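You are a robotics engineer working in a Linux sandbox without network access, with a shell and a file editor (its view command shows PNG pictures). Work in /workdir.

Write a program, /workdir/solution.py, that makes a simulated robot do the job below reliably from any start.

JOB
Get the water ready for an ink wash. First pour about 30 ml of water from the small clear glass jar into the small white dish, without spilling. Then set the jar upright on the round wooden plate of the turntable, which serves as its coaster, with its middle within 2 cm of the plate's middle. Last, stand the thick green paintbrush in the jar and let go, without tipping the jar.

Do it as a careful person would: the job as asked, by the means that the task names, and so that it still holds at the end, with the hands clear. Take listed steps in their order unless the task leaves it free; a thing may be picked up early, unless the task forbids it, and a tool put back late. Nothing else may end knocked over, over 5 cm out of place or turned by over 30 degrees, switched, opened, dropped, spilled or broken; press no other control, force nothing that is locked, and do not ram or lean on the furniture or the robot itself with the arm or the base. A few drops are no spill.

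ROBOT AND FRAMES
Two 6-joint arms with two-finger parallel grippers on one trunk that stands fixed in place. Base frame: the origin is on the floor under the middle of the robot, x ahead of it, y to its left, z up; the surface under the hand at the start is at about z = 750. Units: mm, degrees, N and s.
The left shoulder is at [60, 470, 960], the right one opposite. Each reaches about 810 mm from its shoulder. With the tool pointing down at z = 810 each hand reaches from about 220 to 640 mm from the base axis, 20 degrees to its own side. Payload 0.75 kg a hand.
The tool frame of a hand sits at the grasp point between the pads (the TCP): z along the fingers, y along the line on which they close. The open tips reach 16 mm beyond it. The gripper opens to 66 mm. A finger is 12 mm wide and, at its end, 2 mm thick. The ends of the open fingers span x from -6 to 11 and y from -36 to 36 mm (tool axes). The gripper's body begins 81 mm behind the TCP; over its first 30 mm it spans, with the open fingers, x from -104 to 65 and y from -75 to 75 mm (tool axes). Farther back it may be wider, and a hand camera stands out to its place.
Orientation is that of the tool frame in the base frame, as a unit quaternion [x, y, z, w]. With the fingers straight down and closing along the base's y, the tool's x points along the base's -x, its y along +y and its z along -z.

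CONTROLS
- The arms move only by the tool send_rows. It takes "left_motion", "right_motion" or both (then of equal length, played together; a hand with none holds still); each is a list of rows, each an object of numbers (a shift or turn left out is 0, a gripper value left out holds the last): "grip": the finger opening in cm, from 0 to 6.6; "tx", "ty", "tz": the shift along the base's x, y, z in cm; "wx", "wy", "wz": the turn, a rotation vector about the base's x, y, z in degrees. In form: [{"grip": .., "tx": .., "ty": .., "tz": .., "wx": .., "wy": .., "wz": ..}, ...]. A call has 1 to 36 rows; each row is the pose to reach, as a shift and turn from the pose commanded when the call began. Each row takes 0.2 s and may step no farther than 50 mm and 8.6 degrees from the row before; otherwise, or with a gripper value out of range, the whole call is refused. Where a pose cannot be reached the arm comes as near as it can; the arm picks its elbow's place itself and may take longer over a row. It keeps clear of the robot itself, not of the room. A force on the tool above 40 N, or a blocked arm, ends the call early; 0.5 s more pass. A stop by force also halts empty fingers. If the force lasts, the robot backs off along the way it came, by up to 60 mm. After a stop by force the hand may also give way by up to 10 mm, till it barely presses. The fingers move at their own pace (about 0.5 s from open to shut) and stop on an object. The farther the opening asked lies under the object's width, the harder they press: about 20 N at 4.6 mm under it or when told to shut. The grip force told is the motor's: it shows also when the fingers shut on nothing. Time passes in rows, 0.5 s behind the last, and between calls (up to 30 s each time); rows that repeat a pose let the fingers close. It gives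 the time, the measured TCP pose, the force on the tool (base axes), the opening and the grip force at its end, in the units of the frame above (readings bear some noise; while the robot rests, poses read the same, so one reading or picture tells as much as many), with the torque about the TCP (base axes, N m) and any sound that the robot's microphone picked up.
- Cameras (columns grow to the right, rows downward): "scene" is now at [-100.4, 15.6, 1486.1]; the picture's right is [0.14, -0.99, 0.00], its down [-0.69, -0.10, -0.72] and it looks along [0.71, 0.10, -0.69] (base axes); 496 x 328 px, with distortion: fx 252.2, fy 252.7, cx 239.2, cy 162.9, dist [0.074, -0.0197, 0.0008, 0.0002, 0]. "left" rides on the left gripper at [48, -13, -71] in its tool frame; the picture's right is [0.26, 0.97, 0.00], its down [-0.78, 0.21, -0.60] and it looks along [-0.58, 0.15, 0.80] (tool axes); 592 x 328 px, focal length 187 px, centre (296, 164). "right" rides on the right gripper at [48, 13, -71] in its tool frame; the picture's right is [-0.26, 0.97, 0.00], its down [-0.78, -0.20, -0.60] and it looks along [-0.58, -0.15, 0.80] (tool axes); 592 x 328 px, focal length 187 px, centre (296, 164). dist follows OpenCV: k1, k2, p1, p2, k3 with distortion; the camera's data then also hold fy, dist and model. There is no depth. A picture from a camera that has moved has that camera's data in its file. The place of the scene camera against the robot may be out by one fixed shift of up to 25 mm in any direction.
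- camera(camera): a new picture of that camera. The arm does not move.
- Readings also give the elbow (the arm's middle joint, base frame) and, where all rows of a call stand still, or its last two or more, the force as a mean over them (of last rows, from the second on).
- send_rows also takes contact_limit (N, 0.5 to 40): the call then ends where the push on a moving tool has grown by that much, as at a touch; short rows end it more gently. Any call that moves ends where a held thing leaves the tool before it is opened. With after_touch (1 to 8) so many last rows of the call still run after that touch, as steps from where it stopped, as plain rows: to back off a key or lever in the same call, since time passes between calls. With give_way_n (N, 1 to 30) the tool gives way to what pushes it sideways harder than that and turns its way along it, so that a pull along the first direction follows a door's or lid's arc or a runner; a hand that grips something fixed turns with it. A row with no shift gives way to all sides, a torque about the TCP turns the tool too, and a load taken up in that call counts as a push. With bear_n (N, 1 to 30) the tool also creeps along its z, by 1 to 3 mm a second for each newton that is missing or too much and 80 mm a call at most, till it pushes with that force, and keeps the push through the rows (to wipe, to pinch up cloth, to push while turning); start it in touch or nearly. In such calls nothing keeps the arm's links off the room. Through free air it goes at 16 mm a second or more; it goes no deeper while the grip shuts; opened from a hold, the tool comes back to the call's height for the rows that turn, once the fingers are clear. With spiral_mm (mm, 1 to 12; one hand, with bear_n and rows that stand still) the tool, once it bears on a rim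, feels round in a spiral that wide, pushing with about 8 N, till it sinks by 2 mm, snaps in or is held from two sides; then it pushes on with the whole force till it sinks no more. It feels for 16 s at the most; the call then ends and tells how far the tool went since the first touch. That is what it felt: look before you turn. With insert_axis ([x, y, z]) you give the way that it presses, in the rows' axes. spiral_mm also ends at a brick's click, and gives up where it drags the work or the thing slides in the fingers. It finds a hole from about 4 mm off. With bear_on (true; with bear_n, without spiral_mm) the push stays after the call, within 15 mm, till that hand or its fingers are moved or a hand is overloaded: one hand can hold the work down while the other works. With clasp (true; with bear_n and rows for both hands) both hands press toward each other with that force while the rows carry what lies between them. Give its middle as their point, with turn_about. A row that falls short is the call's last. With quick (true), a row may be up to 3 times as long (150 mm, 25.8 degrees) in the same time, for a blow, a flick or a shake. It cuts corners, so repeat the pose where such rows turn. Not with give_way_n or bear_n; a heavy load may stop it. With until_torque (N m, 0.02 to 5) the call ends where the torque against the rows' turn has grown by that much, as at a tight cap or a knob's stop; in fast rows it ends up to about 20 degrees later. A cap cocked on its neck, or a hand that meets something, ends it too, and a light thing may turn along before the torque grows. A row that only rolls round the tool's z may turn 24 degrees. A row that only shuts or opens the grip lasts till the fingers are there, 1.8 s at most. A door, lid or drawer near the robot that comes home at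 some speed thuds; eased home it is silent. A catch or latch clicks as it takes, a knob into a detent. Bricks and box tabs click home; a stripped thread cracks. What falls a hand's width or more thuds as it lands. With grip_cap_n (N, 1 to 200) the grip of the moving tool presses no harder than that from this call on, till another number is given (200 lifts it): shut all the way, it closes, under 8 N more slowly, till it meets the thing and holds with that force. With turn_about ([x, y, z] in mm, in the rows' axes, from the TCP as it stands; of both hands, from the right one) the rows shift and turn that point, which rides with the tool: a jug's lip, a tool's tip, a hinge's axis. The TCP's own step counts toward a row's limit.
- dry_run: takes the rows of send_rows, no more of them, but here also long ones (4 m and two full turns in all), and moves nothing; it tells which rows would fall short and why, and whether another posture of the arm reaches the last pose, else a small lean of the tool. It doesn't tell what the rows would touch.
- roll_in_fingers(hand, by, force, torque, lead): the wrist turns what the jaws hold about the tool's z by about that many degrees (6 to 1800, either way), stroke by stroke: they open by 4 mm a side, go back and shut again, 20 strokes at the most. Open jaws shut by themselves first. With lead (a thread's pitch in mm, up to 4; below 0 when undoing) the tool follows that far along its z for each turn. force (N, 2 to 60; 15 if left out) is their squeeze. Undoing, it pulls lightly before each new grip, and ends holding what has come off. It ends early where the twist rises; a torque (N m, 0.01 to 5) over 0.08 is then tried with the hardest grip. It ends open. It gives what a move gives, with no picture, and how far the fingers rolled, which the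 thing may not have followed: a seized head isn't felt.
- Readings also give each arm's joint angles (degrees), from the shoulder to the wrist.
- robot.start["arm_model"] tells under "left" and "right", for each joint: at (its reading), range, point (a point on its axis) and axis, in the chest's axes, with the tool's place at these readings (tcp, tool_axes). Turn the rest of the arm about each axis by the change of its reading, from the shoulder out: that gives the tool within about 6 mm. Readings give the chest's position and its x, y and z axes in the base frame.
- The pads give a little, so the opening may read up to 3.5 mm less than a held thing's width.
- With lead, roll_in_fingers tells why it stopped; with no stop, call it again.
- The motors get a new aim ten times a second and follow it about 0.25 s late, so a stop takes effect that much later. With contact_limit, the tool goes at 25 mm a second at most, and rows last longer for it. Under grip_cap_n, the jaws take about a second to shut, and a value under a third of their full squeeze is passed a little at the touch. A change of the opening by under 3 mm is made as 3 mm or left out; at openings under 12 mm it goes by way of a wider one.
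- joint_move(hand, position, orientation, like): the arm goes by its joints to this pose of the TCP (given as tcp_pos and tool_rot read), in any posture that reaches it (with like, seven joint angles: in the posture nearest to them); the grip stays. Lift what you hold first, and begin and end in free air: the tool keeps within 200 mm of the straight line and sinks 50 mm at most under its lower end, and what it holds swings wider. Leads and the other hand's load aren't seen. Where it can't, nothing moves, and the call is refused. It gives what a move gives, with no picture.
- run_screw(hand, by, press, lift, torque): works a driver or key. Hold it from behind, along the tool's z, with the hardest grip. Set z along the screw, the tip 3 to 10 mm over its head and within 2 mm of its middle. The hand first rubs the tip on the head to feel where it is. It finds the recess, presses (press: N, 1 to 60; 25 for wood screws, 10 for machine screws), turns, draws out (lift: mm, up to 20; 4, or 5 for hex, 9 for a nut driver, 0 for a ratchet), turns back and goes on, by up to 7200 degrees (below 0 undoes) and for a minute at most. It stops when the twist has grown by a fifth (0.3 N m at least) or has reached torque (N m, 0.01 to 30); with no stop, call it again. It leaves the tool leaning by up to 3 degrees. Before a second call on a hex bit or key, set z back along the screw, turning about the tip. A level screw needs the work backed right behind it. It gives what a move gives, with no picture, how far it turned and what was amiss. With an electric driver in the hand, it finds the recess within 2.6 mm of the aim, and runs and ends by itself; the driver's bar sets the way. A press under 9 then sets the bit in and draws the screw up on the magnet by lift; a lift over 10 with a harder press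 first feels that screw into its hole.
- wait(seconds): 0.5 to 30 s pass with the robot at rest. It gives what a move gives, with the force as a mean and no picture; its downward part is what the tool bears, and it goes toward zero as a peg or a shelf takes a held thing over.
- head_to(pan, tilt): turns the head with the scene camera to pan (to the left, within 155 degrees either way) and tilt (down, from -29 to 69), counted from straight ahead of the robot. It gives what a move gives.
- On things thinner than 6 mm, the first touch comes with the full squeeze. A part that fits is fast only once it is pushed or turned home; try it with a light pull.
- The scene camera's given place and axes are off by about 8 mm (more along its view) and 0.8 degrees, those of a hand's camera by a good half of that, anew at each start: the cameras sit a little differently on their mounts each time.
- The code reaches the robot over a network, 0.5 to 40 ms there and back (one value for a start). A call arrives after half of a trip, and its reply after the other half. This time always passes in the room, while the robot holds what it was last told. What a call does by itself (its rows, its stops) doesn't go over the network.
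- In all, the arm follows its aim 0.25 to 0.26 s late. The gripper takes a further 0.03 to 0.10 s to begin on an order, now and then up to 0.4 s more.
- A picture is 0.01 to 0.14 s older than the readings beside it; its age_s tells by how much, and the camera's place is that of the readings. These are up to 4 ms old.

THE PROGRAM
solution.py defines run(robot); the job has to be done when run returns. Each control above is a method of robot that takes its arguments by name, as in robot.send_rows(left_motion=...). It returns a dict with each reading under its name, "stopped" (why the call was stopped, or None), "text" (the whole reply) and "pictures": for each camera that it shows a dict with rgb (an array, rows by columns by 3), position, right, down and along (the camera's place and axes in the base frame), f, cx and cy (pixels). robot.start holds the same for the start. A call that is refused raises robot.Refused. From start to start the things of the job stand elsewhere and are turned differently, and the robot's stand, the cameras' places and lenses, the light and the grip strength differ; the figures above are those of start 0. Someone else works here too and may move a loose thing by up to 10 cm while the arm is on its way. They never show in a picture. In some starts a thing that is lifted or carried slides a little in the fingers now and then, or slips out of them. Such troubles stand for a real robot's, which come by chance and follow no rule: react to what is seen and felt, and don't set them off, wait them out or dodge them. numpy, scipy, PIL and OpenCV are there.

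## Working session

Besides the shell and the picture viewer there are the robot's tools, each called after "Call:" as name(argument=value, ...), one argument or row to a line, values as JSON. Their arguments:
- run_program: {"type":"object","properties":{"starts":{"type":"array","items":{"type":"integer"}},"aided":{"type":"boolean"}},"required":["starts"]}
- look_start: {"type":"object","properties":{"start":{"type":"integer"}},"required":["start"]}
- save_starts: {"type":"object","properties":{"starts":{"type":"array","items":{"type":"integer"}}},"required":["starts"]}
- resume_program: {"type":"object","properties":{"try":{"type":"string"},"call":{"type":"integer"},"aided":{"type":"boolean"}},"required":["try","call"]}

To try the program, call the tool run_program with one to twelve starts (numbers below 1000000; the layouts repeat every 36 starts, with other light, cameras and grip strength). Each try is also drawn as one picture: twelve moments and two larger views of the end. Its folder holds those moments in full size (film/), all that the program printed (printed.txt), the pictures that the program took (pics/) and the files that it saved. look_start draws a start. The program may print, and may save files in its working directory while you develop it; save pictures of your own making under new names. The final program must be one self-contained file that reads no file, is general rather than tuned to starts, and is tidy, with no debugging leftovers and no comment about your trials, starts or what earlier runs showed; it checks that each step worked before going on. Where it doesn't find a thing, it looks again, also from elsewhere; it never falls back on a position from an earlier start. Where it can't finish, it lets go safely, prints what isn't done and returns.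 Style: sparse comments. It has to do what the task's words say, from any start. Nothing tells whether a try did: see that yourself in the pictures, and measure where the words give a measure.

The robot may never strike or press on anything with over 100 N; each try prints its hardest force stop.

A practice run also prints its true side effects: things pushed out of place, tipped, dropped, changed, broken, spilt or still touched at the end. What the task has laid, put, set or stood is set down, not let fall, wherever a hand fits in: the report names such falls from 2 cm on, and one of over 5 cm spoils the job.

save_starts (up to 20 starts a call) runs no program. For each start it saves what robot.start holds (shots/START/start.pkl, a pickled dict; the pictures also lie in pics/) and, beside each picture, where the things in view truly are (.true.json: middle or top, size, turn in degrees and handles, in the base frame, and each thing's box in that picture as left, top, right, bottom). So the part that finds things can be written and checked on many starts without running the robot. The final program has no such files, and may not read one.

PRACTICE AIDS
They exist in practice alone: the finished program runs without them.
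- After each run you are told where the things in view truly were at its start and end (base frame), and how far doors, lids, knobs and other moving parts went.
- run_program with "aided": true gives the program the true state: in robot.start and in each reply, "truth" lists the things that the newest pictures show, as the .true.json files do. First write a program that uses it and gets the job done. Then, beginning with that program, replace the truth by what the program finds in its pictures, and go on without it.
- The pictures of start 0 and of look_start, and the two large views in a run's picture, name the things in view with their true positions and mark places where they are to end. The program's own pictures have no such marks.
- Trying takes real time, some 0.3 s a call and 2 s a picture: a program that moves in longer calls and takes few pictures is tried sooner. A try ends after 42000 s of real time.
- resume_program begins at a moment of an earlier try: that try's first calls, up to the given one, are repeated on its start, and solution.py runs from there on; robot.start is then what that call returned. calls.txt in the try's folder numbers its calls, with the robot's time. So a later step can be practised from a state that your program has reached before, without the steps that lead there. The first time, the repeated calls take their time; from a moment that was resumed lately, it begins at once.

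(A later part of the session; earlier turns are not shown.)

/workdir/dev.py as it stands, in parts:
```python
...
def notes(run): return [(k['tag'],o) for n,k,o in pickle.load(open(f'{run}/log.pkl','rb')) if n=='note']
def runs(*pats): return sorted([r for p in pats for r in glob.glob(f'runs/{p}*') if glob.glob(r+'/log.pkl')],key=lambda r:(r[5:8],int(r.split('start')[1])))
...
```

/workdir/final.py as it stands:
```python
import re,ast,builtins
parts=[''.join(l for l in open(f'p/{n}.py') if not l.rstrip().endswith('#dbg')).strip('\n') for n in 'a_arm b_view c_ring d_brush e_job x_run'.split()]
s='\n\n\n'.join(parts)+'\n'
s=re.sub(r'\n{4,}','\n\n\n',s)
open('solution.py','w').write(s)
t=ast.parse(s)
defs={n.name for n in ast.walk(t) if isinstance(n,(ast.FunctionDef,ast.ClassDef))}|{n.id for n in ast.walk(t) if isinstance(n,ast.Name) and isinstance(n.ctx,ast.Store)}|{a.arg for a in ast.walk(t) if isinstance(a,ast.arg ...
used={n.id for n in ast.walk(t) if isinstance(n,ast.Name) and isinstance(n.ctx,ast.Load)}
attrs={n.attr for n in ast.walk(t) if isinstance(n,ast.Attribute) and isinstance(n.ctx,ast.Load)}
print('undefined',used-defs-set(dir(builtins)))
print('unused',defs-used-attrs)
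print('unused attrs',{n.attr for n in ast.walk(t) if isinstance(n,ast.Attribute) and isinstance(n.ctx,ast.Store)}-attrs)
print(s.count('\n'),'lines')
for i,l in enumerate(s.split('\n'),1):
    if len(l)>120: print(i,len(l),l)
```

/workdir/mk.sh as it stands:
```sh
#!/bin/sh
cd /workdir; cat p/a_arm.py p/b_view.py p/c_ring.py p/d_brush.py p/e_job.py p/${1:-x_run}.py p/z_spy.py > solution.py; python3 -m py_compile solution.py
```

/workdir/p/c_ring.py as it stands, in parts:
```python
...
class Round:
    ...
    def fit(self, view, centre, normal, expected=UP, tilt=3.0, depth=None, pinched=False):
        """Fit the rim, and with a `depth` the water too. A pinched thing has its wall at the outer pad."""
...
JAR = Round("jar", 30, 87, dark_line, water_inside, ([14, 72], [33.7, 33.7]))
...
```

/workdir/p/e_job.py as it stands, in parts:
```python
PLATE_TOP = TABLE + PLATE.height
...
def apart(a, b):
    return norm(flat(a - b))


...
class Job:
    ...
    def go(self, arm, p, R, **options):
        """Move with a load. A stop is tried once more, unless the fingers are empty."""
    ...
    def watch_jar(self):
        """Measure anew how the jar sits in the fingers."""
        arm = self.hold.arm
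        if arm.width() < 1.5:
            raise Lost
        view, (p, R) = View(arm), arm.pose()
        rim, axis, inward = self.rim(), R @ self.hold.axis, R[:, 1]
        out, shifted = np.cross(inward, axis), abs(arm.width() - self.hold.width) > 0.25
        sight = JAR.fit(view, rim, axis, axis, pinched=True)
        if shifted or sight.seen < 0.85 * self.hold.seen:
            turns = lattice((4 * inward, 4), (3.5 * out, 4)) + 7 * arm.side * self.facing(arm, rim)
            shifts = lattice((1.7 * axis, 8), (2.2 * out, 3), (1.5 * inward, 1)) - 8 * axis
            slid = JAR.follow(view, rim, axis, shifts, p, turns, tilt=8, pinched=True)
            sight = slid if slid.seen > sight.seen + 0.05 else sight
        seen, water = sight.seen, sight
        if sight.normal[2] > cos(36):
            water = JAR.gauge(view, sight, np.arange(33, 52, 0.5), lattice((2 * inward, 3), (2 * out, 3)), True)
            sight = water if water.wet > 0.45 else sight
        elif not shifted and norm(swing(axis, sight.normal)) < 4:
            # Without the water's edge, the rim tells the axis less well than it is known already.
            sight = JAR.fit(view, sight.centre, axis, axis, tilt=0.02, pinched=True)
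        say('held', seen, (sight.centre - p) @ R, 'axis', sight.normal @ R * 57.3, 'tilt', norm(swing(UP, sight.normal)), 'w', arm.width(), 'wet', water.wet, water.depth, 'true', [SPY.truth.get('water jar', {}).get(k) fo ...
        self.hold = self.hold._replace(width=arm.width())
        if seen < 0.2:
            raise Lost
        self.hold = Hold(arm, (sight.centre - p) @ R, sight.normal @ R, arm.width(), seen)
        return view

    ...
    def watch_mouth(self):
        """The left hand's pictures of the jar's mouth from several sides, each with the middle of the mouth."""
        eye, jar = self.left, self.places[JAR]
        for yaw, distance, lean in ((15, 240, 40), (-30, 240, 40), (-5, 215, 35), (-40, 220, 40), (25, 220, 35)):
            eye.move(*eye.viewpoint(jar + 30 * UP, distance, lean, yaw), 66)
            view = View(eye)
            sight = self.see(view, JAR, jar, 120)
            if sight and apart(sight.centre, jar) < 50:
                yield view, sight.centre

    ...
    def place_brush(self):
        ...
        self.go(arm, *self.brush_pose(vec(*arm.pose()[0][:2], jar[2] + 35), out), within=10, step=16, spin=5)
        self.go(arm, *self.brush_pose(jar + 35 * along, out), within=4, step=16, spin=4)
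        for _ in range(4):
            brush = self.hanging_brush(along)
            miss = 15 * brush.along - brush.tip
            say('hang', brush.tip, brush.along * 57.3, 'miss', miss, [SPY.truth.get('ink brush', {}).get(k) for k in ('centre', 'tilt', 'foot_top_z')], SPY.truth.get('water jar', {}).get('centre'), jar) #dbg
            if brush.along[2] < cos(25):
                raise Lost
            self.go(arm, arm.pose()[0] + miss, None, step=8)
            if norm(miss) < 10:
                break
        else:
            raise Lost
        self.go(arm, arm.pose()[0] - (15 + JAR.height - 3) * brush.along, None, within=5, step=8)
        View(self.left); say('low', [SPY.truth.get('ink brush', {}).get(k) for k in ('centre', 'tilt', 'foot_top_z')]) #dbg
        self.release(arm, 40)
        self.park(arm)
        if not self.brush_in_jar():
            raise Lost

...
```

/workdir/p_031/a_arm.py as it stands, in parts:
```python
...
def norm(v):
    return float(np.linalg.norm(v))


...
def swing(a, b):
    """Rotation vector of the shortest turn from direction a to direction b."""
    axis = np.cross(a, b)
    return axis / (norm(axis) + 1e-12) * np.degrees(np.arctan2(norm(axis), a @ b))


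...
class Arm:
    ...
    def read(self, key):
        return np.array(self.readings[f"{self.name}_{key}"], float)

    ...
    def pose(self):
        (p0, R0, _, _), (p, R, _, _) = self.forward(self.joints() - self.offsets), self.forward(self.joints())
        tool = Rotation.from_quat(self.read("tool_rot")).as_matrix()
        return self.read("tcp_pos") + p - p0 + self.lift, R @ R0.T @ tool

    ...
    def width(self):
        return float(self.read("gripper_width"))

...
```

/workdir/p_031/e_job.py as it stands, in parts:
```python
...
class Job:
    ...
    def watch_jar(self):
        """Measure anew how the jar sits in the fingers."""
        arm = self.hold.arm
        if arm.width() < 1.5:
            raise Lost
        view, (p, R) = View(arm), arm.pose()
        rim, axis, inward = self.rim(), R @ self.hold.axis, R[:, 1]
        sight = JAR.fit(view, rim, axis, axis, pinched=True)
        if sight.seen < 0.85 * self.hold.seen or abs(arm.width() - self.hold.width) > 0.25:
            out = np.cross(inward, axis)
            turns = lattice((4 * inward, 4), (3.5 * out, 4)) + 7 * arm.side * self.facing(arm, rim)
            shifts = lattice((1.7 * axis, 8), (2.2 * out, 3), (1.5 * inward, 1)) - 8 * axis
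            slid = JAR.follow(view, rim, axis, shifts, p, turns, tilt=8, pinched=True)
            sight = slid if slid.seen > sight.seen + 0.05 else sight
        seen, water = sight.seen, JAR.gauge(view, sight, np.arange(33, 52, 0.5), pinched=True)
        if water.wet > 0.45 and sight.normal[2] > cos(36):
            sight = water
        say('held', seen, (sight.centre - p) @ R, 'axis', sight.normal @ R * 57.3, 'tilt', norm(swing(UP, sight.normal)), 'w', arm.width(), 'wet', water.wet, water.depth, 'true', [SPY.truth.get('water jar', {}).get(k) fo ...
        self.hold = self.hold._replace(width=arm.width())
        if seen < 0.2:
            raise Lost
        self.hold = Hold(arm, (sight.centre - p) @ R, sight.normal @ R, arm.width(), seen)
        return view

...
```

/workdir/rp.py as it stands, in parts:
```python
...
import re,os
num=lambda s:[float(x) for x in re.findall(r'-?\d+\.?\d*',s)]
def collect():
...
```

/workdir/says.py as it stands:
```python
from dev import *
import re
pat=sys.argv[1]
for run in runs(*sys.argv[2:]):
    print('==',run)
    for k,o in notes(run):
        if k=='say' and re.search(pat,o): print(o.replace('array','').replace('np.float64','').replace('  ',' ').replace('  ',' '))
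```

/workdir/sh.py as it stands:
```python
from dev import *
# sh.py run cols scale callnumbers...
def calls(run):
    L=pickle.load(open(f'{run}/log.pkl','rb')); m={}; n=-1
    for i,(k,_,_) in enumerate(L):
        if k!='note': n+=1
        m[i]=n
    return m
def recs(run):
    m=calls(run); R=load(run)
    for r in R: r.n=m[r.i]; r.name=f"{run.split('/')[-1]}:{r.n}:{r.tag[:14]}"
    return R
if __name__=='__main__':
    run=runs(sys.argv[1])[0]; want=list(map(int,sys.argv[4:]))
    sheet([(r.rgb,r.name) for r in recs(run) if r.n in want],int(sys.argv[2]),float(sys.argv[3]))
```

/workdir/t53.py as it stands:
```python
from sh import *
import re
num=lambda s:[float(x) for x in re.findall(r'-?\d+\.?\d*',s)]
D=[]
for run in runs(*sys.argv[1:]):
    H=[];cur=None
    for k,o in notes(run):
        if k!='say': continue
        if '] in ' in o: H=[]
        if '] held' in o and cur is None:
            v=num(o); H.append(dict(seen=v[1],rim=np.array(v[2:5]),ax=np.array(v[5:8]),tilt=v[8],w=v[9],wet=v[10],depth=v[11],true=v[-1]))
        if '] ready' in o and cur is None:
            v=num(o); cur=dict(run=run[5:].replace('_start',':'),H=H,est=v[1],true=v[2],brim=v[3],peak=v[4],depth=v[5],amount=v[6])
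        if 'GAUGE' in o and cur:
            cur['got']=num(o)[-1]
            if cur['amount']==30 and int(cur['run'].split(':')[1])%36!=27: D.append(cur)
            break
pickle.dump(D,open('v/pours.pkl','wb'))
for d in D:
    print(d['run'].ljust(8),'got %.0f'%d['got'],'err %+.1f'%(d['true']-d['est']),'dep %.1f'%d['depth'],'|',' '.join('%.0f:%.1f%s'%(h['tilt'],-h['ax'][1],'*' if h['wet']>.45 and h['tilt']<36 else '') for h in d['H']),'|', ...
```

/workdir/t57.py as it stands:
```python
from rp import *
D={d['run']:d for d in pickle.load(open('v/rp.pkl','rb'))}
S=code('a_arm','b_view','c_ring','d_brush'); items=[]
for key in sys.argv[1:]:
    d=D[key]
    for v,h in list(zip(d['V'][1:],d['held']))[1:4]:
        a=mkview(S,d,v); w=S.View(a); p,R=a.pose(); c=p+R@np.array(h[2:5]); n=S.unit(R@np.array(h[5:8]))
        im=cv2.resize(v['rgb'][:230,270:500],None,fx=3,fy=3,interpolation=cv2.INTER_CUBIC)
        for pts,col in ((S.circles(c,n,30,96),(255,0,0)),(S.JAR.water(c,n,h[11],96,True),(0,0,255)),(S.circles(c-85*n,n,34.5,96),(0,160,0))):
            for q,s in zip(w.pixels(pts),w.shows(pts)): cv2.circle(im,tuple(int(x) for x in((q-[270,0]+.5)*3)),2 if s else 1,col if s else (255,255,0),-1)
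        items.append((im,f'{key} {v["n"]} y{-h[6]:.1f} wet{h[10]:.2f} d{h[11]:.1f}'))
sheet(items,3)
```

```bash
cd /workdir && python3 says.py 'hang|line|see jar left' 033_start77 | tail -22 | cut -c1-200; cat > t58.py <<'E'
from sh import *
import re
num=lambda s:[float(x) for x in re.findall(r'-?\d+\.?\d*',s.replace('float64',''))]
E=[]
for run in runs(*sys.argv[1:]):
    N=[o for k,o in notes(run) if k=='say']; row=[]
    for o in N:
        if '] hang' in o:
            v=num(o)
            if len(v)<19: continue
            tip,al=np.array(v[1:4]),np.array(v[4:7])/57.3; c=np.array(v[10:13]); jar=np.array(v[16:19])
            t=c-al*96-(jar+[0,0,43.5]); E.append(tip-t); row.append(str((tip-t).round()))
        if '] low' in o:
            v=num(o); row.append('low %s'%(v[5] if len(v)>5 else '?'))
    print(run[5:].replace('_start',':'),' '.join(row))
E=np.array(E); print(len(E),E.mean(0),E.std(0),np.abs(E).max(0))
E
python3 t58.py 026 028 029 031 032 033
```

```text
[155] see jar left (([542.9, -74.3, 879.2]), ([1.5, 0.8]), (0.9))
[155] line [-0.5 4.1 32.5] [-0.3 0.6 -0.1]
[155] hang [ 4.8 -2.9 48.8] [ 1.7 11.3 56.1] miss [ -4.3 5.9 -34.1] [[524.0, -74.0, 1012.0], 9, [917.0, 1108.0]] [522.0, -99.0, 839.0] [509.2 -90. 880.7]
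[159] see jar left None
[161] see jar left (([542.4, -74.7, 879.2]), ([1.5, 0.8]), (0.89))
[161] line [ 1.5 -0.7 -11.1] [-0.2 0.5 -0.1]
[163] see jar left (([545.7, -73.9, 878.4]), ([1.2, 0.3]), (0.75))
[163] line [ 7.2 9.7 -9.9] [ 1.6 -1.1 0.1]
[163] hang [-7.6 20.3 -0.7] [ 4.8 4.9 56.9] miss [ 8.9 -19. 15.6] [[521.0, -66.0, 979.0], 9, [883.0, 1074.0]] [522.0, -99.0, 839.0] [509.2 -90. 880.7]
[167] see jar left (([529.6, -66. , 851.8]), ([2. , 5.3]), (0.65))
[167] line [-0.4 -1.1 58.9] [-0.5 0.1 -0. ]
[169] see jar left (([542.5, -74.8, 879.1]), ([1.4, 0.8]), (0.9))
[169] line [ 3.6 4.3 19.3] [-0.1 0.2 -0. ]
[169] hang [12. -9.1 33.2] [ 2.3 9.2 56.5] miss [-11.4 11.5 -18.4] [[532.0, -85.0, 994.0], 9, [899.0, 1089.0]] [522.0, -99.0, 839.0] [509.2 -90. 880.7]
[173] see jar left (([529.4, -64.9, 850.9]), ([2.3, 5.6]), (0.62))
[173] line [ 2.3 8.8 35.1] [ 2.1 -0.6 0. ]
[175] see jar left (([542.5, -74.9, 879.5]), ([1.7, 0.9]), (0.9))
[175] line [-0. -1.3 -9.9] [-0.3 0.7 -0.1]
[175] hang [-1.1 7.8 14.6] [ 4.6 5.8 56.8] miss [ 2.3 -6.3 0.3] [[522.0, -72.0, 977.0], 9, [881.0, 1072.0]] [522.0, -99.0, 839.0] [509.2 -90. 880.7]
[186] see jar left None
[188] see jar left (([533.8, -52.7, 852.2]), ([5.9, 2.5]), (0.74))
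[190] see jar left (([542.8, -70.6, 881.8]), ([0.5, 1.3]), (0.62))
026:76 [-3. -0. -2.] [-2. -2. -2.] low 801.0
026:77 [ 0. -3. -1.] [ 0. -4. -4.] low 801.0
026:78 [ 1. -2. -0.] [ 1. -1. -2.] low 802.0
026:79 [ 1. -0. -1.] [ 1. -2. -3.] low 806.0
026:80 [-0. -3. -2.] [-0. -3. -1.] low 802.0
026:81 [-1. -2. -2.] [-0. -5. -4.] low 805.0
026:82 [-1.  1. -1.] [-1. -0. -2.] low 800.0
026:83 [-0. -3. -1.] [ 1. -4. -3.] low 800.0
026:84 [-1. -4. -3.] [-1. -5. -4.] low 803.0
026:85 [-1. -4. -2.] [ 0. -5. -4.] low 808.0
026:86 [ 1. -2. -3.] [ 1. -2. -4.] low 801.0
026:87 
028:87 [-1.  0. -1.] [-1.  1. -1.] low 800.0
028:88 [ 1. -2. -2.] [-0. -1. -4.] low 804.0
028:89 
028:90 [ 1. -3. -3.] [ 2. -5. -3.] low 805.0
028:91 [-1. -2. -2.] [-1. -1. -1.] low 803.0
028:92 [-1. -0. -1.] [-1.  1. -4.] [-1. -0. -3.] [-1.  0. -2.] low 798.0
028:93 [ 0. -0.  0.] [ 0. -2. -2.] low 803.0
028:94 [ 0.  0. -0.] [ 0. -0. -1.] low 799.0
028:95 [-1. -1. -1.] [ 0. -1. -2.] low 802.0
028:96 [-0. -3. -2.] [ 0. -1. -5.] low 806.0
028:97 [-1. -4. -3.] [-1. -3. -4.] low 801.0
028:98 [-0. -3. -2.] [ 0. -3. -3.] low 802.0
029:89 [-2.  1. -2.] [-1. -0. -1.] low 803.0
029:100 [ 0. -2. -2.] [ 0. -1. -2.] low 797.0
029:101 [ 0.  0. -2.] [ 1. -1. -3.] low 805.0
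029:102 [ 1. -2. -2.] [-0. -0. -4.] low 805.0
029:103 [-1. -3. -2.] [-1. -1. -3.] low 800.0
029:104 [ 1. -1. -2.] [ 2.  0. -1.] low 798.0
029:105 [-1. -1. -1.] [ 0. -1. -2.] low 804.0
029:106 [-3. -1. -2.] [-3. -1. -1.] low 799.0
029:107 [-1. -2. -2.] [-1. -3. -3.] low 801.0
029:108 [-1. -7. -3.] [ 0. -7. -4.] low 801.0
029:109 [-2.  2.  0.] [-2.  0. -2.] low 797.0
029:110 [ 1. -2.  0.] [-0. -0. -3.] [ 0. -2. -2.] low 801.0
031:87 [-0.  1. -1.] [-0. -0. -1.] low 802.0
031:109 [-2.  1. -1.] [-2.  0. -1.] low 799.0
031:110 [ 1. -0. -0.] [ 0. -1. -2.] low 802.0
031:300 [-1. -1. -3.] [-1. -3. -5.] low 805.0
031:301 [-0. -3. -2.] [-0. -3. -3.] low 802.0
031:303 [-1. -1. -2.] [-1. -1. -2.] low 797.0
031:306 [-0. -4. -3.] [ 2. -6. -2.] low 802.0
031:307 [ -3. -10.  24.] [-0. -0. -3.] [0. 2. 0.] low 802.0
032:76 [-3.  0. -2.] [-3. -1. -3.] low 801.0
032:77 [  6. -10.  15.] [ 1. -6. -2.] [ 1. -4. -3.] low 802.0
032:80 [-2. -3. -1.] [-1. -3. -2.] low 802.0
032:85 [ 1. -3. -1.] [ 0. -3. -3.] low 805.0
032:109 [-3. -2. -0.] [-3. -1. -4.] [-2. -2. -3.] low 801.0
032:300 [ 0. -3. -4.] [ 0. -2. -3.] low 804.0
032:301 [-0. -3. -2.] [-0. -4. -4.] low 802.0
032:303 [ 2. -2. -2.] [ 0.  1. -3.] low 802.0
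033:58 [-0. -2. -2.] [-1. -1. -2.] low 803.0
033:77 [ 6. -9. 13.] [ 1. -4. -2.] [ 6. -8. 16.] [ 7. -9. 15.] low 796.0
033:109 [-2.  0.  0.] [-3.  2. -3.] [-3.  1. -2.] low 800.0
033:300 [-1. -1. -3.] [-1. -3. -3.] low 805.0
033:302 [ 1. -3. -3.] [ 1. -3. -3.] low 801.0
033:303 [ 0. -1. -2.] [-1.  2. -2.] [ 0. -0. -2.] [-1.  2. -2.] [-0. -1. -2.] [ 0.  1. -2.] low 803.0
033:304 [-0.  2. -1.] [ 0.  2. -2.] low 800.0
033:305 [-1.  0. -1.] [-1.  0. -3.] low 800.0
033:308 [ 0. -4. -2.] [ 1. -3. -3.] low 800.0
033:309 [ 0.  1. -1.] [-1.  2. -2.] low 800.0
133 [-0.2 -1.8 -1.4] [1.5 2.4 3.8] [ 6.6 10.2 23.9]
```

```bash
cd /workdir && cat > t59.py <<'E'
from sh import *
import re
num=lambda s:[float(x) for x in re.findall(r'-?\d+\.?\d*',s.replace('float64',''))]
Z=[];none=0
for run in runs(*sys.argv[1:]):
    N=[o for k,o in notes(run) if k=='say']
    i=[i for i,o in enumerate(N) if '] width' in o]
    if not i: continue
    for o in N[i[0]:]:
        if 'see jar left' in o:
            v=num(o)
            if len(v)<4: none+=1
            else: Z.append((v[3],v[-1],run[5:]))
z=np.array([a[0] for a in Z]); print(len(z),none,np.histogram(z,range(840,915,5)))
print([a for a in Z if abs(a[0]-881)>11])
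E
python3 t59.py 026 028 029 031 032 033
```

```text
357 7 (array([  0,   1,   6,   2,   5,   2,  49, 241,  51,   0,   0,   0,   0,   0]), array([840, 845, 850, 855, 860, 865, 870, 875, 880, 885, 890, 895, 900, 905, 910]))
[(851.5, 0.74, '026_start77'), (856.2, 0.71, '026_start80'), (861.1, 0.75, '026_start83'), (866.0, 0.68, '028_start93'), (860.4, 0.62, '028_start94'), (862.2, 0.65, '029_start89'), (862.3, 0.72, '029_start105'), (859.2, 0.72, '029_start110'), (860.1, 0.73, '031_start110'), (851.8, 0.6, '032_start77'), (848.8, 0.69, '032_start77'), (852.5, 0.64, '033_start77'), (851.8, 0.65, '033_start77'), (850.9, 0.62, '033_start77'), (852.2, 0.74, '033_start77'), (867.3, 0.75, '033_start309')]
```

```bash
cd /workdir && python3 - <<'E'
s=open('p/e_job.py').read()
def rep(a,b):
    global s
    assert s.count(a)==1,a
    s=s.replace(a,b)
rep("if sight and apart(sight.centre, jar) < 50:","if sight and apart(sight.centre, jar) < 50 and abs(sight.centre[2] - PLATE_TOP - JAR.height) < 16:")
rep("""            self.go(arm, arm.pose()[0] + miss, None, step=8)
            if norm(miss) < 10:
                break
""","""            above = arm.pose()[0] + miss
            self.go(arm, above, None, within=3, step=8)
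            if norm(miss) < 14:
                break
""")
rep("self.go(arm, arm.pose()[0] - (15 + JAR.height - 3) * brush.along, None, within=5, step=8)","self.go(arm, above - (15 + JAR.height - 5) * brush.along, None, within=8, step=8)")
rep("elif not shifted and norm(swing(axis, sight.normal)) < 4:","elif norm(swing(axis, sight.normal)) < 5:")
rep("""        out, shifted = np.cross(inward, axis), abs(arm.width() - self.hold.width) > 0.25
        sight = JAR.fit(view, rim, axis, axis, pinched=True)
        if shifted or sight.seen < 0.85 * self.hold.seen:
""","""        out = np.cross(inward, axis)
        sight = JAR.fit(view, rim, axis, axis, pinched=True)
        if sight.seen < 0.85 * self.hold.seen or abs(arm.width() - self.hold.width) > 0.25:
""")
rep("""        seen, water = sight.seen, sight
""","""        seen = sight.seen
        water = sight #dbg
""")
open('p/e_job.py','w').write(s)
E
python3 final.py && ./mk.sh
```

```text
undefined set()
unused {None, '_', '__init__', 'run'}
unused attrs set()
1143 lines
```

Call:
run_program(
  starts=[303,300,77,307,306,310,311,92],
  aided=true,
)

```text
start 303: the program ran to its end; ended at 206 s after 142 calls; force stops 0; side effects: none; picture: runs/034_start303/film.png
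truly, at the start (base frame, mm): water jar middle [402.0, 96.0, 794.0], turned -1.0 degrees; mixing dish middle [547.0, 302.0, 765.0], turned -78.0 degrees; turntable top [470.0, -150.0, 795.0], turned -90.0 degrees; ink brush middle [470.0, -300.0, 756.0], turned -90.0 degrees; turntable plate middle [470.0, -150.0, 788.0], turned to -0.0 degrees (shut 0.0, open 360.0)
truly, at the end (base frame, mm): water jar middle [475.0, -151.0, 839.0], turned -6.0 degrees; mixing dish middle [547.0, 302.0, 765.0], turned -78.0 degrees; turntable top [470.0, -150.0, 795.0], turned -99.0 degrees; ink brush middle [481.0, -133.0, 880.0], turned -101.0 degrees; turntable plate middle [470.0, -150.0, 788.0], turned to -9.3 degrees (shut 0.0, open 360.0)
truly, parts that move: turntable plate turns from 0 (shut) to 360 (open) degrees: -0 at the start, -9.5 to -0 on the way, -9.3 at the end
The dish holds about 49 ml.

start 300: the program ran to its end; ended at 220 s after 149 calls; force stops 0; side effects: none; picture: runs/034_start300/film.png
truly, at the start (base frame, mm): water jar middle [467.0, 70.0, 794.0], turned -104.0 degrees; mixing dish middle [372.0, 345.0, 765.0], turned 67.0 degrees; turntable top [420.0, -100.0, 795.0], turned -90.0 degrees; ink brush middle [420.0, -250.0, 756.0], turned -90.0 degrees; turntable plate middle [420.0, -100.0, 788.0], turned to -0.0 degrees (shut 0.0, open 360.0)
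truly, at the end (base frame, mm): water jar middle [418.0, -101.0, 839.0], turned -116.0 degrees; mixing dish middle [372.0, 345.0, 765.0], turned 67.0 degrees; turntable top [420.0, -100.0, 795.0], turned -91.0 degrees; ink brush middle [422.0, -83.0, 880.0], turned -83.0 degrees; turntable plate middle [420.0, -100.0, 788.0], turned to -0.9 degrees (shut 0.0, open 360.0)
truly, parts that move: turntable plate turns from 0 (shut) to 360 (open) degrees: -0 at the start, -1.3 to -0 on the way, -0.9 at the end
The dish holds about 32 ml.

start 77: the program ran to its end; ended at 216 s after 147 calls; force stops 0; side effects: none; picture: runs/034_start77/film.png
truly, at the start (base frame, mm): water jar middle [629.0, 137.0, 794.0], turned 9.0 degrees; mixing dish middle [528.0, 305.0, 765.0], turned 106.0 degrees; turntable top [520.0, -100.0, 795.0], turned -90.0 degrees; ink brush middle [520.0, -250.0, 756.0], turned -90.0 degrees; turntable plate middle [520.0, -100.0, 788.0], turned to -0.0 degrees (shut 0.0, open 360.0)
truly, at the end (base frame, mm): water jar middle [523.0, -100.0, 839.0], turned -35.0 degrees; mixing dish middle [528.0, 305.0, 765.0], turned 106.0 degrees; turntable top [520.0, -100.0, 795.0], turned -95.0 degrees; ink brush middle [531.0, -84.0, 880.0], turned -41.0 degrees
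truly, parts that move: turntable plate turns from 0 (shut) to 360 (open) degrees: -0 at the start, -5.5 to -0 on the way, -5.3 at the end
The dish holds about 32 ml.

start 307: the program ran to its end; ended at 235 s after 167 calls; force stops 0; side effects: none; picture: runs/034_start307/film.png
truly, at the start (base frame, mm): water jar middle [582.0, 249.0, 794.0], turned 117.0 degrees; mixing dish middle [545.0, 396.0, 765.0], turned 152.0 degrees; turntable top [520.0, -50.0, 795.0], turned -90.0 degrees; ink brush middle [520.0, -200.0, 756.0], turned -90.0 degrees; turntable plate middle [520.0, -50.0, 788.0], turned to -0.0 degrees (shut 0.0, open 360.0)
truly, at the end (base frame, mm): water jar middle [520.0, -49.0, 839.0], turned 77.0 degrees; mixing dish middle [545.0, 396.0, 765.0], turned 152.0 degrees; turntable top [520.0, -50.0, 795.0], turned -88.0 degrees; ink brush middle [524.0, -30.0, 880.0], turned -88.0 degrees
truly, parts that move: turntable plate turns from 0 (shut) to 360 (open) degrees: -0 at the start, -4.6 to 2.1 on the way, 2.1 at the end
The dish holds about 32 ml.

start 306: the program ran to its end; ended at 136 s after 94 calls; force stops 0; side effects: none; picture: runs/034_start306/film.png
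truly, at the start (base frame, mm): water jar middle [519.0, 156.0, 794.0], turned -64.0 degrees; mixing dish middle [534.0, 320.0, 765.0], turned 173.0 degrees; turntable top [520.0, -50.0, 795.0], turned -90.0 degrees; ink brush middle [520.0, -200.0, 756.0], turned -90.0 degrees; turntable plate middle [520.0, -50.0, 788.0], turned to -0.0 degrees (shut 0.0, open 360.0)
truly, at the end (base frame, mm): water jar middle [441.0, 118.0, 794.0], turned -85.0 degrees; mixing dish middle [534.0, 320.0, 765.0], turned 172.0 degrees; turntable top [520.0, -50.0, 795.0], turned -90.0 degrees; ink brush middle [520.0, -200.0, 756.0], turned -90.0 degrees
truly, parts that move: turntable plate turns from 0 (shut) to 360 (open) degrees: -0 at the start, -0 to -0 on the way, -0 at the end
The dish holds about 29 ml.
   STOP 82 stopped in row 7 (right hand): the held thing left the tool; the commanded pose is now the measured one
recover 82 ['place_jar', 'carry', 'go']
Stopped: the jar is out of reach.
Not done: setting the jar on the plate.
Not done: standing the brush in the jar.

start 310: the program ran to its end; ended at 199 s after 135 calls; force stops 0; side effects: none; picture: runs/034_start310/film.png
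truly, at the start (base frame, mm): water jar middle [444.0, 154.0, 794.0], turned 165.0 degrees; mixing dish middle [455.0, 290.0, 765.0], turned 9.0 degrees; turntable top [470.0, -150.0, 795.0], turned -90.0 degrees; ink brush middle [470.0, -300.0, 756.0], turned -90.0 degrees; turntable plate middle [470.0, -150.0, 788.0], turned to -0.0 degrees (shut 0.0, open 360.0)
truly, at the end (base frame, mm): water jar middle [467.0, -149.0, 839.0], turned 142.0 degrees; mixing dish middle [455.0, 290.0, 765.0], turned 9.0 degrees; turntable top [470.0, -150.0, 795.0], turned -88.0 degrees; ink brush middle [476.0, -133.0, 880.0], turned -55.0 degrees; turntable plate middle [470.0, -150.0, 788.0], turned to 2.3 degrees (shut 0.0, open 360.0)
truly, parts that move: turntable plate turns from 0 (shut) to 360 (open) degrees: -0 at the start, -0 to 2.7 on the way, 2.3 at the end
The dish holds about 30 ml.

start 311: the program ran to its end; ended at 205 s after 138 calls; force stops 0; side effects: none; picture: runs/034_start311/film.png
truly, at the start (base frame, mm): water jar middle [496.0, 102.0, 794.0], turned -28.0 degrees; mixing dish middle [550.0, 289.0, 765.0], turned -49.0 degrees; turntable top [520.0, -100.0, 795.0], turned -90.0 degrees; ink brush middle [520.0, -250.0, 756.0], turned -90.0 degrees; turntable plate middle [520.0, -100.0, 788.0], turned to -0.0 degrees (shut 0.0, open 360.0)
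truly, at the end (base frame, mm): water jar middle [523.0, -96.0, 839.0], turned -56.0 degrees; mixing dish middle [550.0, 289.0, 765.0], turned -49.0 degrees; turntable top [520.0, -100.0, 795.0], turned -84.0 degrees; ink brush middle [532.0, -80.0, 880.0], turned -55.0 degrees
truly, parts that move: turntable plate turns from 0 (shut) to 360 (open) degrees: -0 at the start, -0 to 5.9 on the way, 5.9 at the end
The dish holds about 28 ml.

start 92: the program ran to its end; ended at 207 s after 140 calls; force stops 0; side effects: none; picture: runs/034_start92/film.png
truly, at the start (base frame, mm): water jar middle [488.0, 59.0, 794.0], turned 81.0 degrees; mixing dish middle [525.0, 208.0, 765.0], turned -70.0 degrees; turntable top [470.0, -150.0, 795.0], turned -90.0 degrees; ink brush middle [470.0, -300.0, 756.0], turned -90.0 degrees; turntable plate middle [470.0, -150.0, 788.0], turned to -0.0 degrees (shut 0.0, open 360.0)
truly, at the end (base frame, mm): water jar middle [469.0, -150.0, 839.0], turned 62.0 degrees; mixing dish middle [525.0, 208.0, 765.0], turned -70.0 degrees; turntable top [470.0, -150.0, 795.0], turned -93.0 degrees; ink brush middle [471.0, -132.0, 880.0], turned -73.0 degrees; turntable plate middle [470.0, -150.0, 788.0], turned to -2.5 degrees (shut 0.0, open 360.0)
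truly, parts that move: turntable plate turns from 0 (shut) to 360 (open) degrees: -0 at the start, -3.9 to -0 on the way, -2.5 at the end
The dish holds about 31 ml.
```

```bash
cd /workdir; python3 t53.py 034; python3 says.py 'water|held|ready|GAUGE|tilt|in ' 034_start303 | head -16 | cut -c1-200; python3 says.py '.' 034_start306 | tail -22 | cut -c1-200
```

```text
034:77   got 32 err -0.8 dep 41.5 | 4:18.3* 5:19.2 4:17.4* 2:17.7* 28:17.6* 46:17.6 | -0.7 -0.6
034:92   got 31 err +1.0 dep 38.9 | 1:16.2* 2:16.5* 1:16.2* 27:17.0* 44:17.0 | +1.2 +0.9
034:300  got 32 err -0.6 dep 38.5 | 1:16.4* 2:16.9* 1:15.4* 1:16.0* 29:15.3* 44:15.3 | -0.6 -0.8
034:303  got 49 err +4.3 dep 38.7 | 1:14.1* 2:13.2* 1:13.9* 29:12.9* 37:19.5 | -2.0 +4.9
034:306  got 29 err +0.1 dep 38.8 | 1:16.2* 2:16.1* 0:15.7* 27:15.8* 44:15.8 | -0.4 -0.2
034:307  got 32 err +0.5 dep 39.5 | 5:15.2* 3:17.5* 2:17.9* 28:17.9* 44:17.9 | +0.3 +0.5
034:310  got 30 err +0.5 dep 39.2 | 2:16.5* 3:16.7* 0:17.0* 28:17.0* 44:17.0 | +0.3 +0.0
034:311  got 28 err -0.4 dep 38.9 | 3:17.5* 3:17.6* 2:17.4* 28:17.3* 44:17.3 | -0.8 -1.0
== runs/034_start303
[19] water 38.54 0.78 [-0.3 0.4 0. ]
[21] water 38.73 0.77 [-0.8 0.8 0. ]
[23] water 39.14 0.75 [-0.9 0.4 0. ]
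[25] in 0.79 [ 0.1 -0. 0.7] [ 1.2 -1.3 0. ] -0.42 [ 0. 0.1 0.1 -1. 1.2 -2.1]
[27] held 0.52 [-4.1 26.5 -8.3] axis [-24.3 -14.1 -50. ] tilt 1.09 w 4.90 wet 0.57 38.46 true [[400.0, 92.0, 794.0], 0]
[29] held 0.54 [-3.7 26.7 -8.3] axis [-24.3 -13.2 -50.2] tilt 2.22 w 4.90 wet 0.59 37.66 true [[399.0, 95.0, 805.0], 1]
[33] held 0.54 [-3.7 26.5 -9.2] axis [-23.7 -13.9 -50.3] tilt 1.20 w 4.90 wet 0.50 38.91 true [[515.0, 205.0, 830.0], 2]
[33] tilt 1.20 2 jar-dish error [ 3.3 0.3 -0.7]
[35] held 0.61 [ -2.9 26.8 -10.3] axis [-22.5 -12.9 -51.1] tilt 28.97 w 4.60 wet 0.52 37.44 true [[531.0, 256.0, 854.0], 27]
[35] tilt 28.97 27 jar-dish error [ 1.5 -1. 1.7]
[37] held 0.52 [ -2.3 24.9 -14.1] axis [-23.4 -19.5 -48.5] tilt 37.11 w 4.60 wet 0 None true [[522.0, 240.0, 826.0], 42]
[37] tilt 37.11 42 jar-dish error [-0.2 5.9 0.2]
[39] ready 47.70 52 brim 53.85 peak 63.92 depth 38.73 amount 30
[41] held 0.49 [ -2.5 25.1 -13.6] axis [-23.4 -19.2 -48.7] tilt 35.76 w 4.60 wet 0.32 39.84 true [[528.0, 244.0, 847.0], 40]
[56] GAUGE 0.99 7.28 48.51
[63] see jar right (([412.6, 94.6, 837.4]), ([-0.8, -2.3]), (0.98))
[65] see plate right (([512.5, -45.3, 798.8]), ([-0.7, -1.9]), (0.72))
[67] see plate right (([512.6, -45.1, 799.5]), ([-1.2, -0.7]), (0.82))
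[69] see dish right (([503. , 311. , 783.9]), ([1.6, 0. ]), (0.89))
[69] see jar right (([399.1, 98.7, 831.4]), ([0.2, 0.3]), (0.75))
[69] water 46.10 0.62 [-0.2 0.6 0. ]
[71] see dish right None
[71] see jar right (([399.9, 98.8, 836. ]), ([0.4, 0.3]), (0.82))
[71] water 46.38 0.55 [-0.6 0.1 0. ]
[73] see dish right None
[73] see jar right (([400.9, 99.4, 836. ]), ([0.7, 0.5]), (0.87))
[73] water 48.05 0.49 [-0.1 -0.7 -0. ]
[75] in 0.56 [-1.9 -1.1 1.1] [-0.8 -0.3 0. ] 1.45 [ 0. 0.1 0.1 2.8 0. -1.1]
[77] held 0.28 [ -4.3 -26.3 -10.6] axis [-32.1 12.8 -45.7] tilt 2.27 w 6.10 wet 0.48 47.06 true [[409.0, 93.0, 795.0], 1]
[80] held 0.26 [ -1.1 -25. -16.4] axis [-32.2 16.1 -44.5] tilt 2.83 w 6.10 wet 0.41 46.15 true [[408.0, 94.0, 809.0], 1]
[82] RECOVER [' File "solution.py", line 640, in go', ' raise Lost'] ['attempt', 'work', 'place_jar', 'carry', 'go']
[86] see dish right None
[86] see jar right (([429.5, 134.6, 835.3]), ([ 1.3, -0.1]), (0.82))
[88] see dish right (([511.6, 321.4, 787.2]), ([ 1.9, -0.8]), (0.95))
[88] see jar right (([431.7, 128.2, 837.7]), ([ 0.3, -0.6]), (0.82))
[90] see plate right (([510. , -39.8, 799.6]), ([-0.6, -0.4]), (0.83))
[92] see plate right (([509.9, -39.9, 799.3]), ([-0.6, -0.7]), (0.74))
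```

```bash
cd /workdir && rm -f v/a.png; python3 rp.py && python3 t57.py 034:303 033:303
```

```text
100
```

View /workdir/v/a.png

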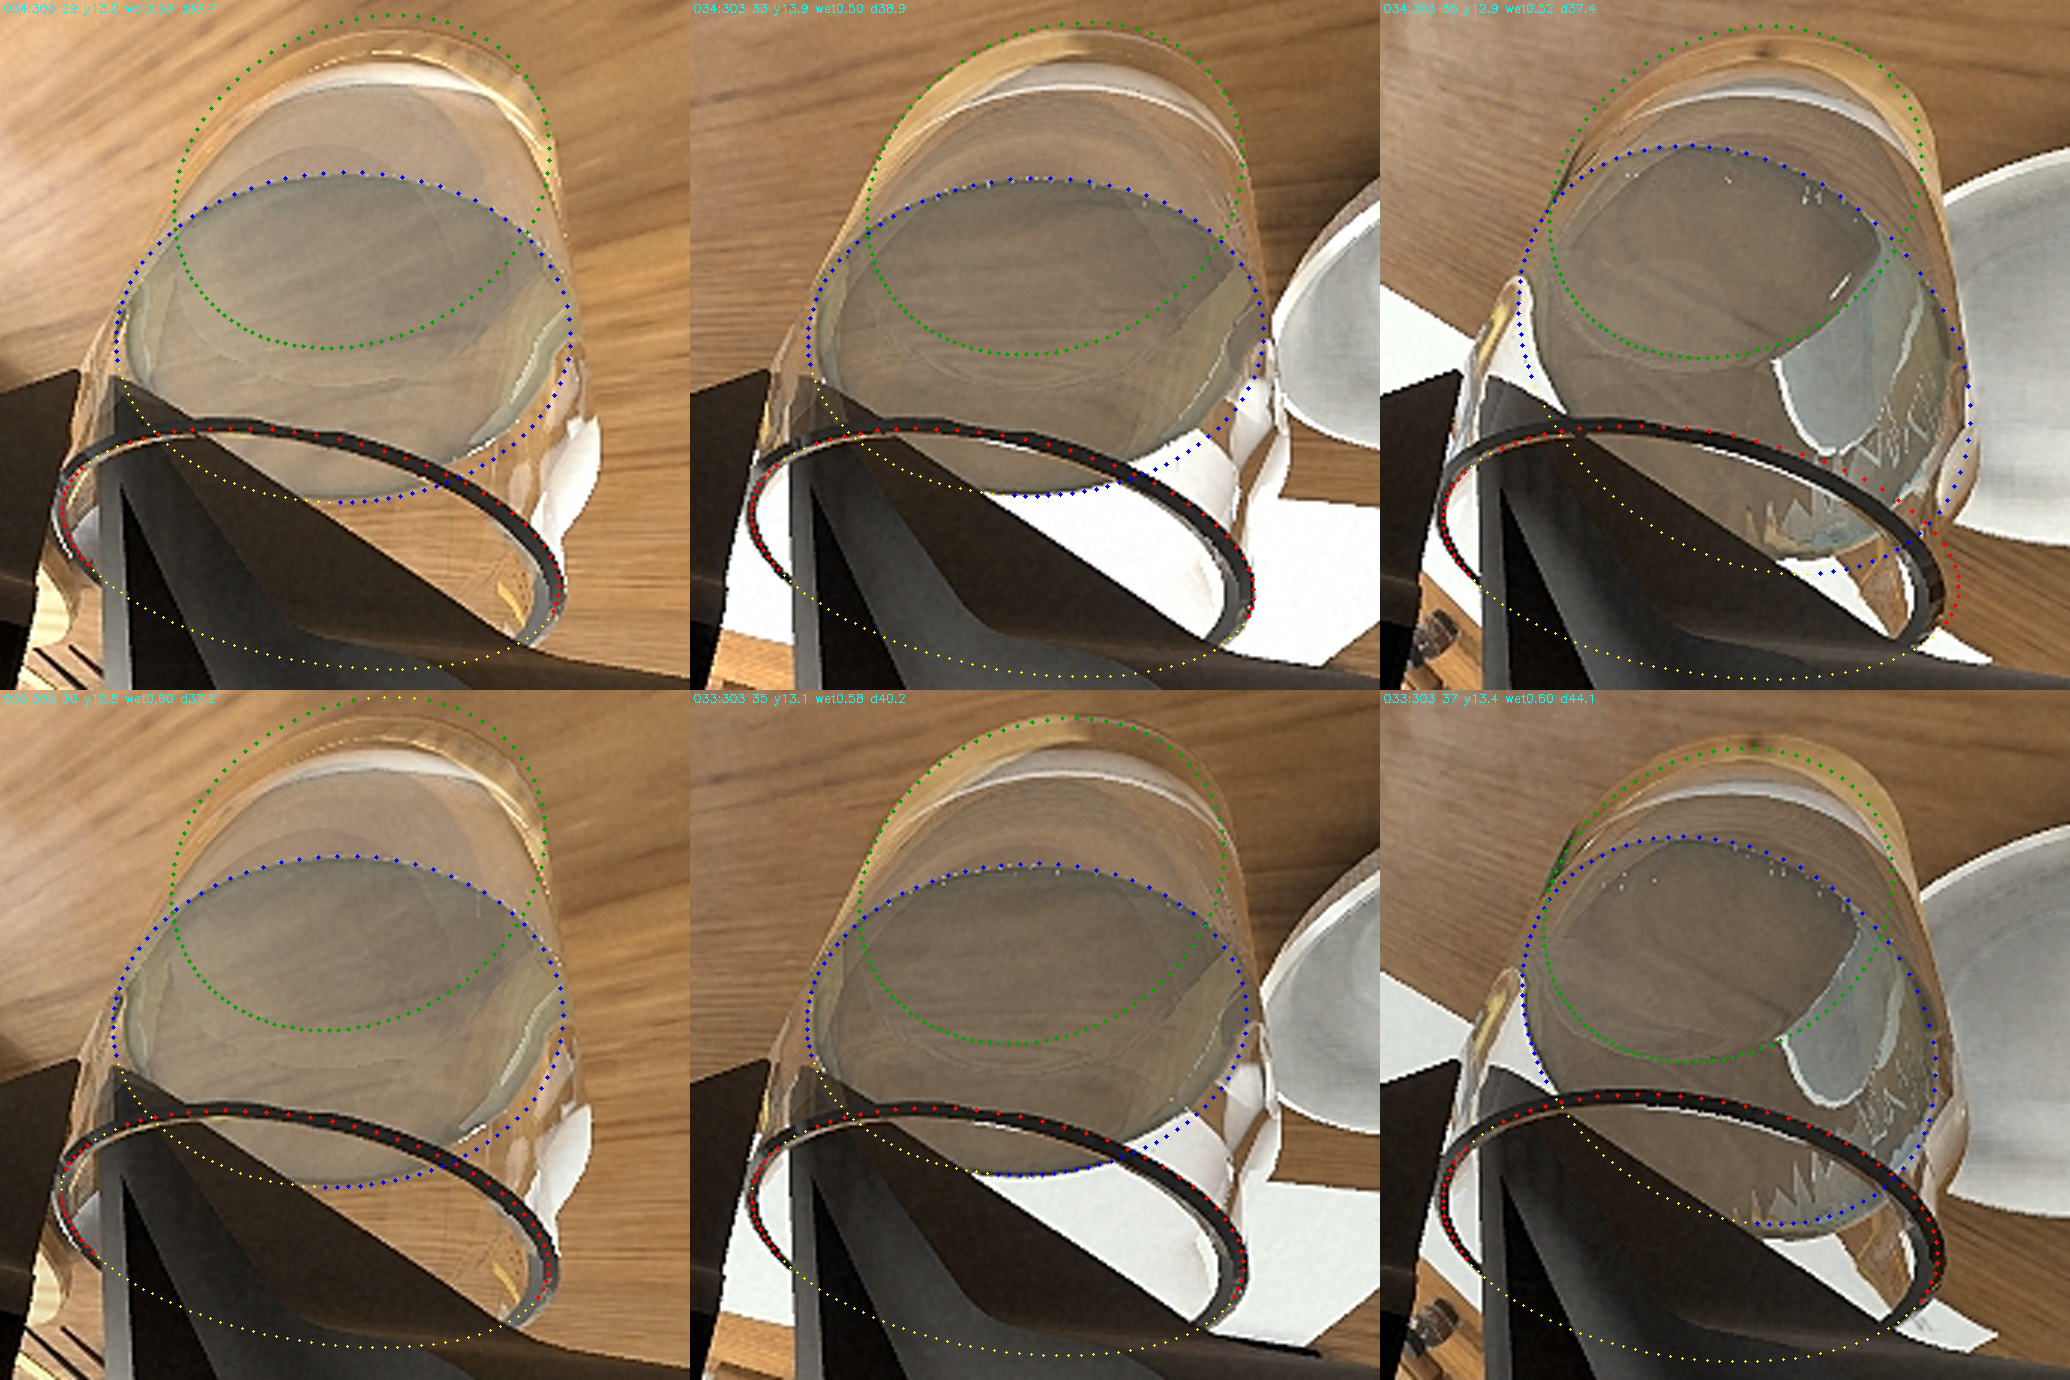

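```bash
cd /workdir && cat > t60.py <<'E'
from sh import *
import re
num=lambda s:[float(x) for x in re.findall(r'-?\d+\.?\d*',s.replace('float64',''))]
rows=[]
for run in runs(*sys.argv[1:]):
    N=[o for k,o in notes(run) if k=='say']; cur=None
    for o in N:
        if '] in ' in o: cur=dict(run=run[5:].replace('_start',':'),H=[],end='')
        elif '] held' in o and cur is not None:
            v=num(o); cur['H'].append(v)
            if len(cur['H'])==1: rows.append(cur)
        elif '] put' in o and cur: cur['end']+='put'; cur=None
        elif 'RECOVER' in o and cur: cur['end']+='R:'+o.split("'")[-2]+' '
        elif '] see' in o and cur and cur['H']: cur['end']+='OUT'; cur=None
for side,name in ((1,'left'),(-1,'right')):
    R=[r for r in rows if r['H'][0][3]*side>0]
    lean=np.array([np.degrees(np.arctan2(-r['H'][0][5],-r['H'][0][7])) for r in R]); out=np.array(['OUT' in r['end'] for r in R]); slid=np.array([r['H'][0][9]-min(h[9] for h in r['H'])>.25 or 'R:' in r['end'] for r in R])
    for lo,hi in((0,27.5),(27.5,30.5),(30.5,33.5),(33.5,60)):
        m=(lean>=lo)&(lean<hi); print(name,lo,hi,'n',m.sum(),'out',out[m].sum(),'slid',slid[m].sum(),'w',np.mean([r['H'][0][9] for r,k in zip(R,m) if k] or [0]).round(1),[r['run'] for r,k,o in zip(R,m,out) if k and o])
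print('slides: drim z, dflare, dlean, dw')
for r in rows:
    for a,b in zip(r['H'],r['H'][1:]):
        if b[4]-a[4]>2.2 or abs(abs(b[6])-abs(a[6]))>3.5: print(r['run'],'L' if a[3]>0 else 'R','%.1f %.1f %.1f %.1f'%(b[4]-a[4],abs(b[6])-abs(a[6]),a[5]-b[5],b[9]-a[9]),'tilt %.0f'%b[8],end=' | ')
E
python3 t60.py 017 018 019 02 03
```

```text
Traceback (most recent call last):
  File "/workdir/t60.py", line 13, in <module>
    elif 'RECOVER' in o and cur: cur['end']+='R:'+o.split("'")[-2]+' '
                                                  ~~~~~~~~~~~~^^^^
IndexError: list index out of range
```

```bash
cd /workdir && sed -i "s/'R:'+o.split(\"'\")\[-2\]+' '/'R: '/" t60.py && python3 t60.py 017 018 019 02 03
```

```text
left 0 27.5 n 130 out 5 slid 59 w 4.8 ['019:51', '025:207', '026:81', '029:103', '031:303']
left 27.5 30.5 n 6 out 0 slid 3 w 5.4 []
left 30.5 33.5 n 4 out 0 slid 2 w 5.4 []
left 33.5 60 n 4 out 0 slid 4 w 6.4 []
right 0 27.5 n 88 out 4 slid 20 w 4.7 ['026:87', '029:109', '029:110', '031:110']
right 27.5 30.5 n 12 out 0 slid 2 w 5.0 []
right 30.5 33.5 n 5 out 0 slid 0 w 5.1 []
right 33.5 60 n 5 out 1 slid 2 w 5.3 ['034:306']
slides: drim z, dflare, dlean, dw
019:40 L 2.5 -3.1 -1.4 -0.4 tilt 4 | 019:41 L 2.5 -6.1 0.6 -0.9 tilt 8 | 020:63 R 3.9 -3.8 1.5 0.0 tilt 4 | 021:56 L 2.6 0.0 3.3 -0.4 tilt 35 | 023:63 L -2.4 14.9 -4.2 -0.8 tilt 24 | 023:63 L 47.4 -8.0 -1.3 -1.3 tilt 37 | 023:99 L -3.6 6.1 -6.1 -1.7 tilt 8 | 023:99 L -0.7 3.9 -6.2 -1.0 tilt 30 | 023:135 L -2.3 3.8 -5.5 -0.3 tilt 2 | 023:135 L 6.9 4.2 -3.3 0.0 tilt 5 | 026:77 L 2.3 0.4 -2.2 0.0 tilt 2 | 026:80 R -5.3 3.7 -2.9 0.0 tilt 2 | 026:81 R 18.3 -14.0 -0.9 -1.2 tilt 15 | 028:90 R 11.2 -6.4 0.8 0.0 tilt 4 | 028:92 L 4.7 -5.1 1.3 -0.4 tilt 7 | 029:100 R 2.4 -2.2 0.1 -0.4 tilt 1 | 029:101 R 4.1 -3.4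 0.3 0.0 tilt 2 | 029:103 L 2.8 0.7 4.8 0.0 tilt 5 | 029:109 R 2.4 -2.6 0.4 0.0 tilt 3 | 029:110 R 12.0 6.6 -10.6 1.6 tilt 13 | 031:301 R 2.6 -1.5 0.0 0.0 tilt 2 | 031:306 L 12.6 -3.4 1.3 -0.3 tilt 2 | 031:306 L 6.4 -10.4 -1.1 -0.8 tilt 11 | 031:307 L 2.3 -2.9 1.9 -0.2 tilt 4 | 031:307 R 3.6 -0.5 -1.7 0.0 tilt 1 | 032:76 R 3.0 -1.5 -0.6 0.0 tilt 3 | 032:303 R 8.7 -9.1 -2.9 -0.4 tilt 11 | 033:58 R 3.9 -5.2 -2.8 2.3 tilt 3 | 033:58 R 16.7 -10.9 0.5 -3.1 tilt 11 | 033:77 R 16.3 -7.9 1.9 -1.6 tilt 6 | 033:77 R 3.4 -6.9 0.8 -0.2 tilt 7 | 033:77 R 2.9 -0.9 2.6 0.0 tilt 3 | 033:303 R 3.9 6.5 -6.1 -0.3 tilt 10 | 033:304 L 5.3 0.7 5.2 0.0 tilt 2 | 033:305 R 2.5 0.2 1.6 0.0 tilt 1 | 034:77 L 2.2 -1.8 -2.1 -0.6 tilt 4 | 034:77 R 3.3 -1.1 0.4 -0.2 tilt 1 | 034:303 L -3.8 6.6 0.9 0.0 tilt 37 | 034:303 R 2.3 2.8 -4.4 0.0 tilt 6 | 034:307 L 3.8 -0.5 5.3 -0.5 tilt 36 | 034:307 R 6.2 -3.2 3.7 0.0 tilt 5 | 
```

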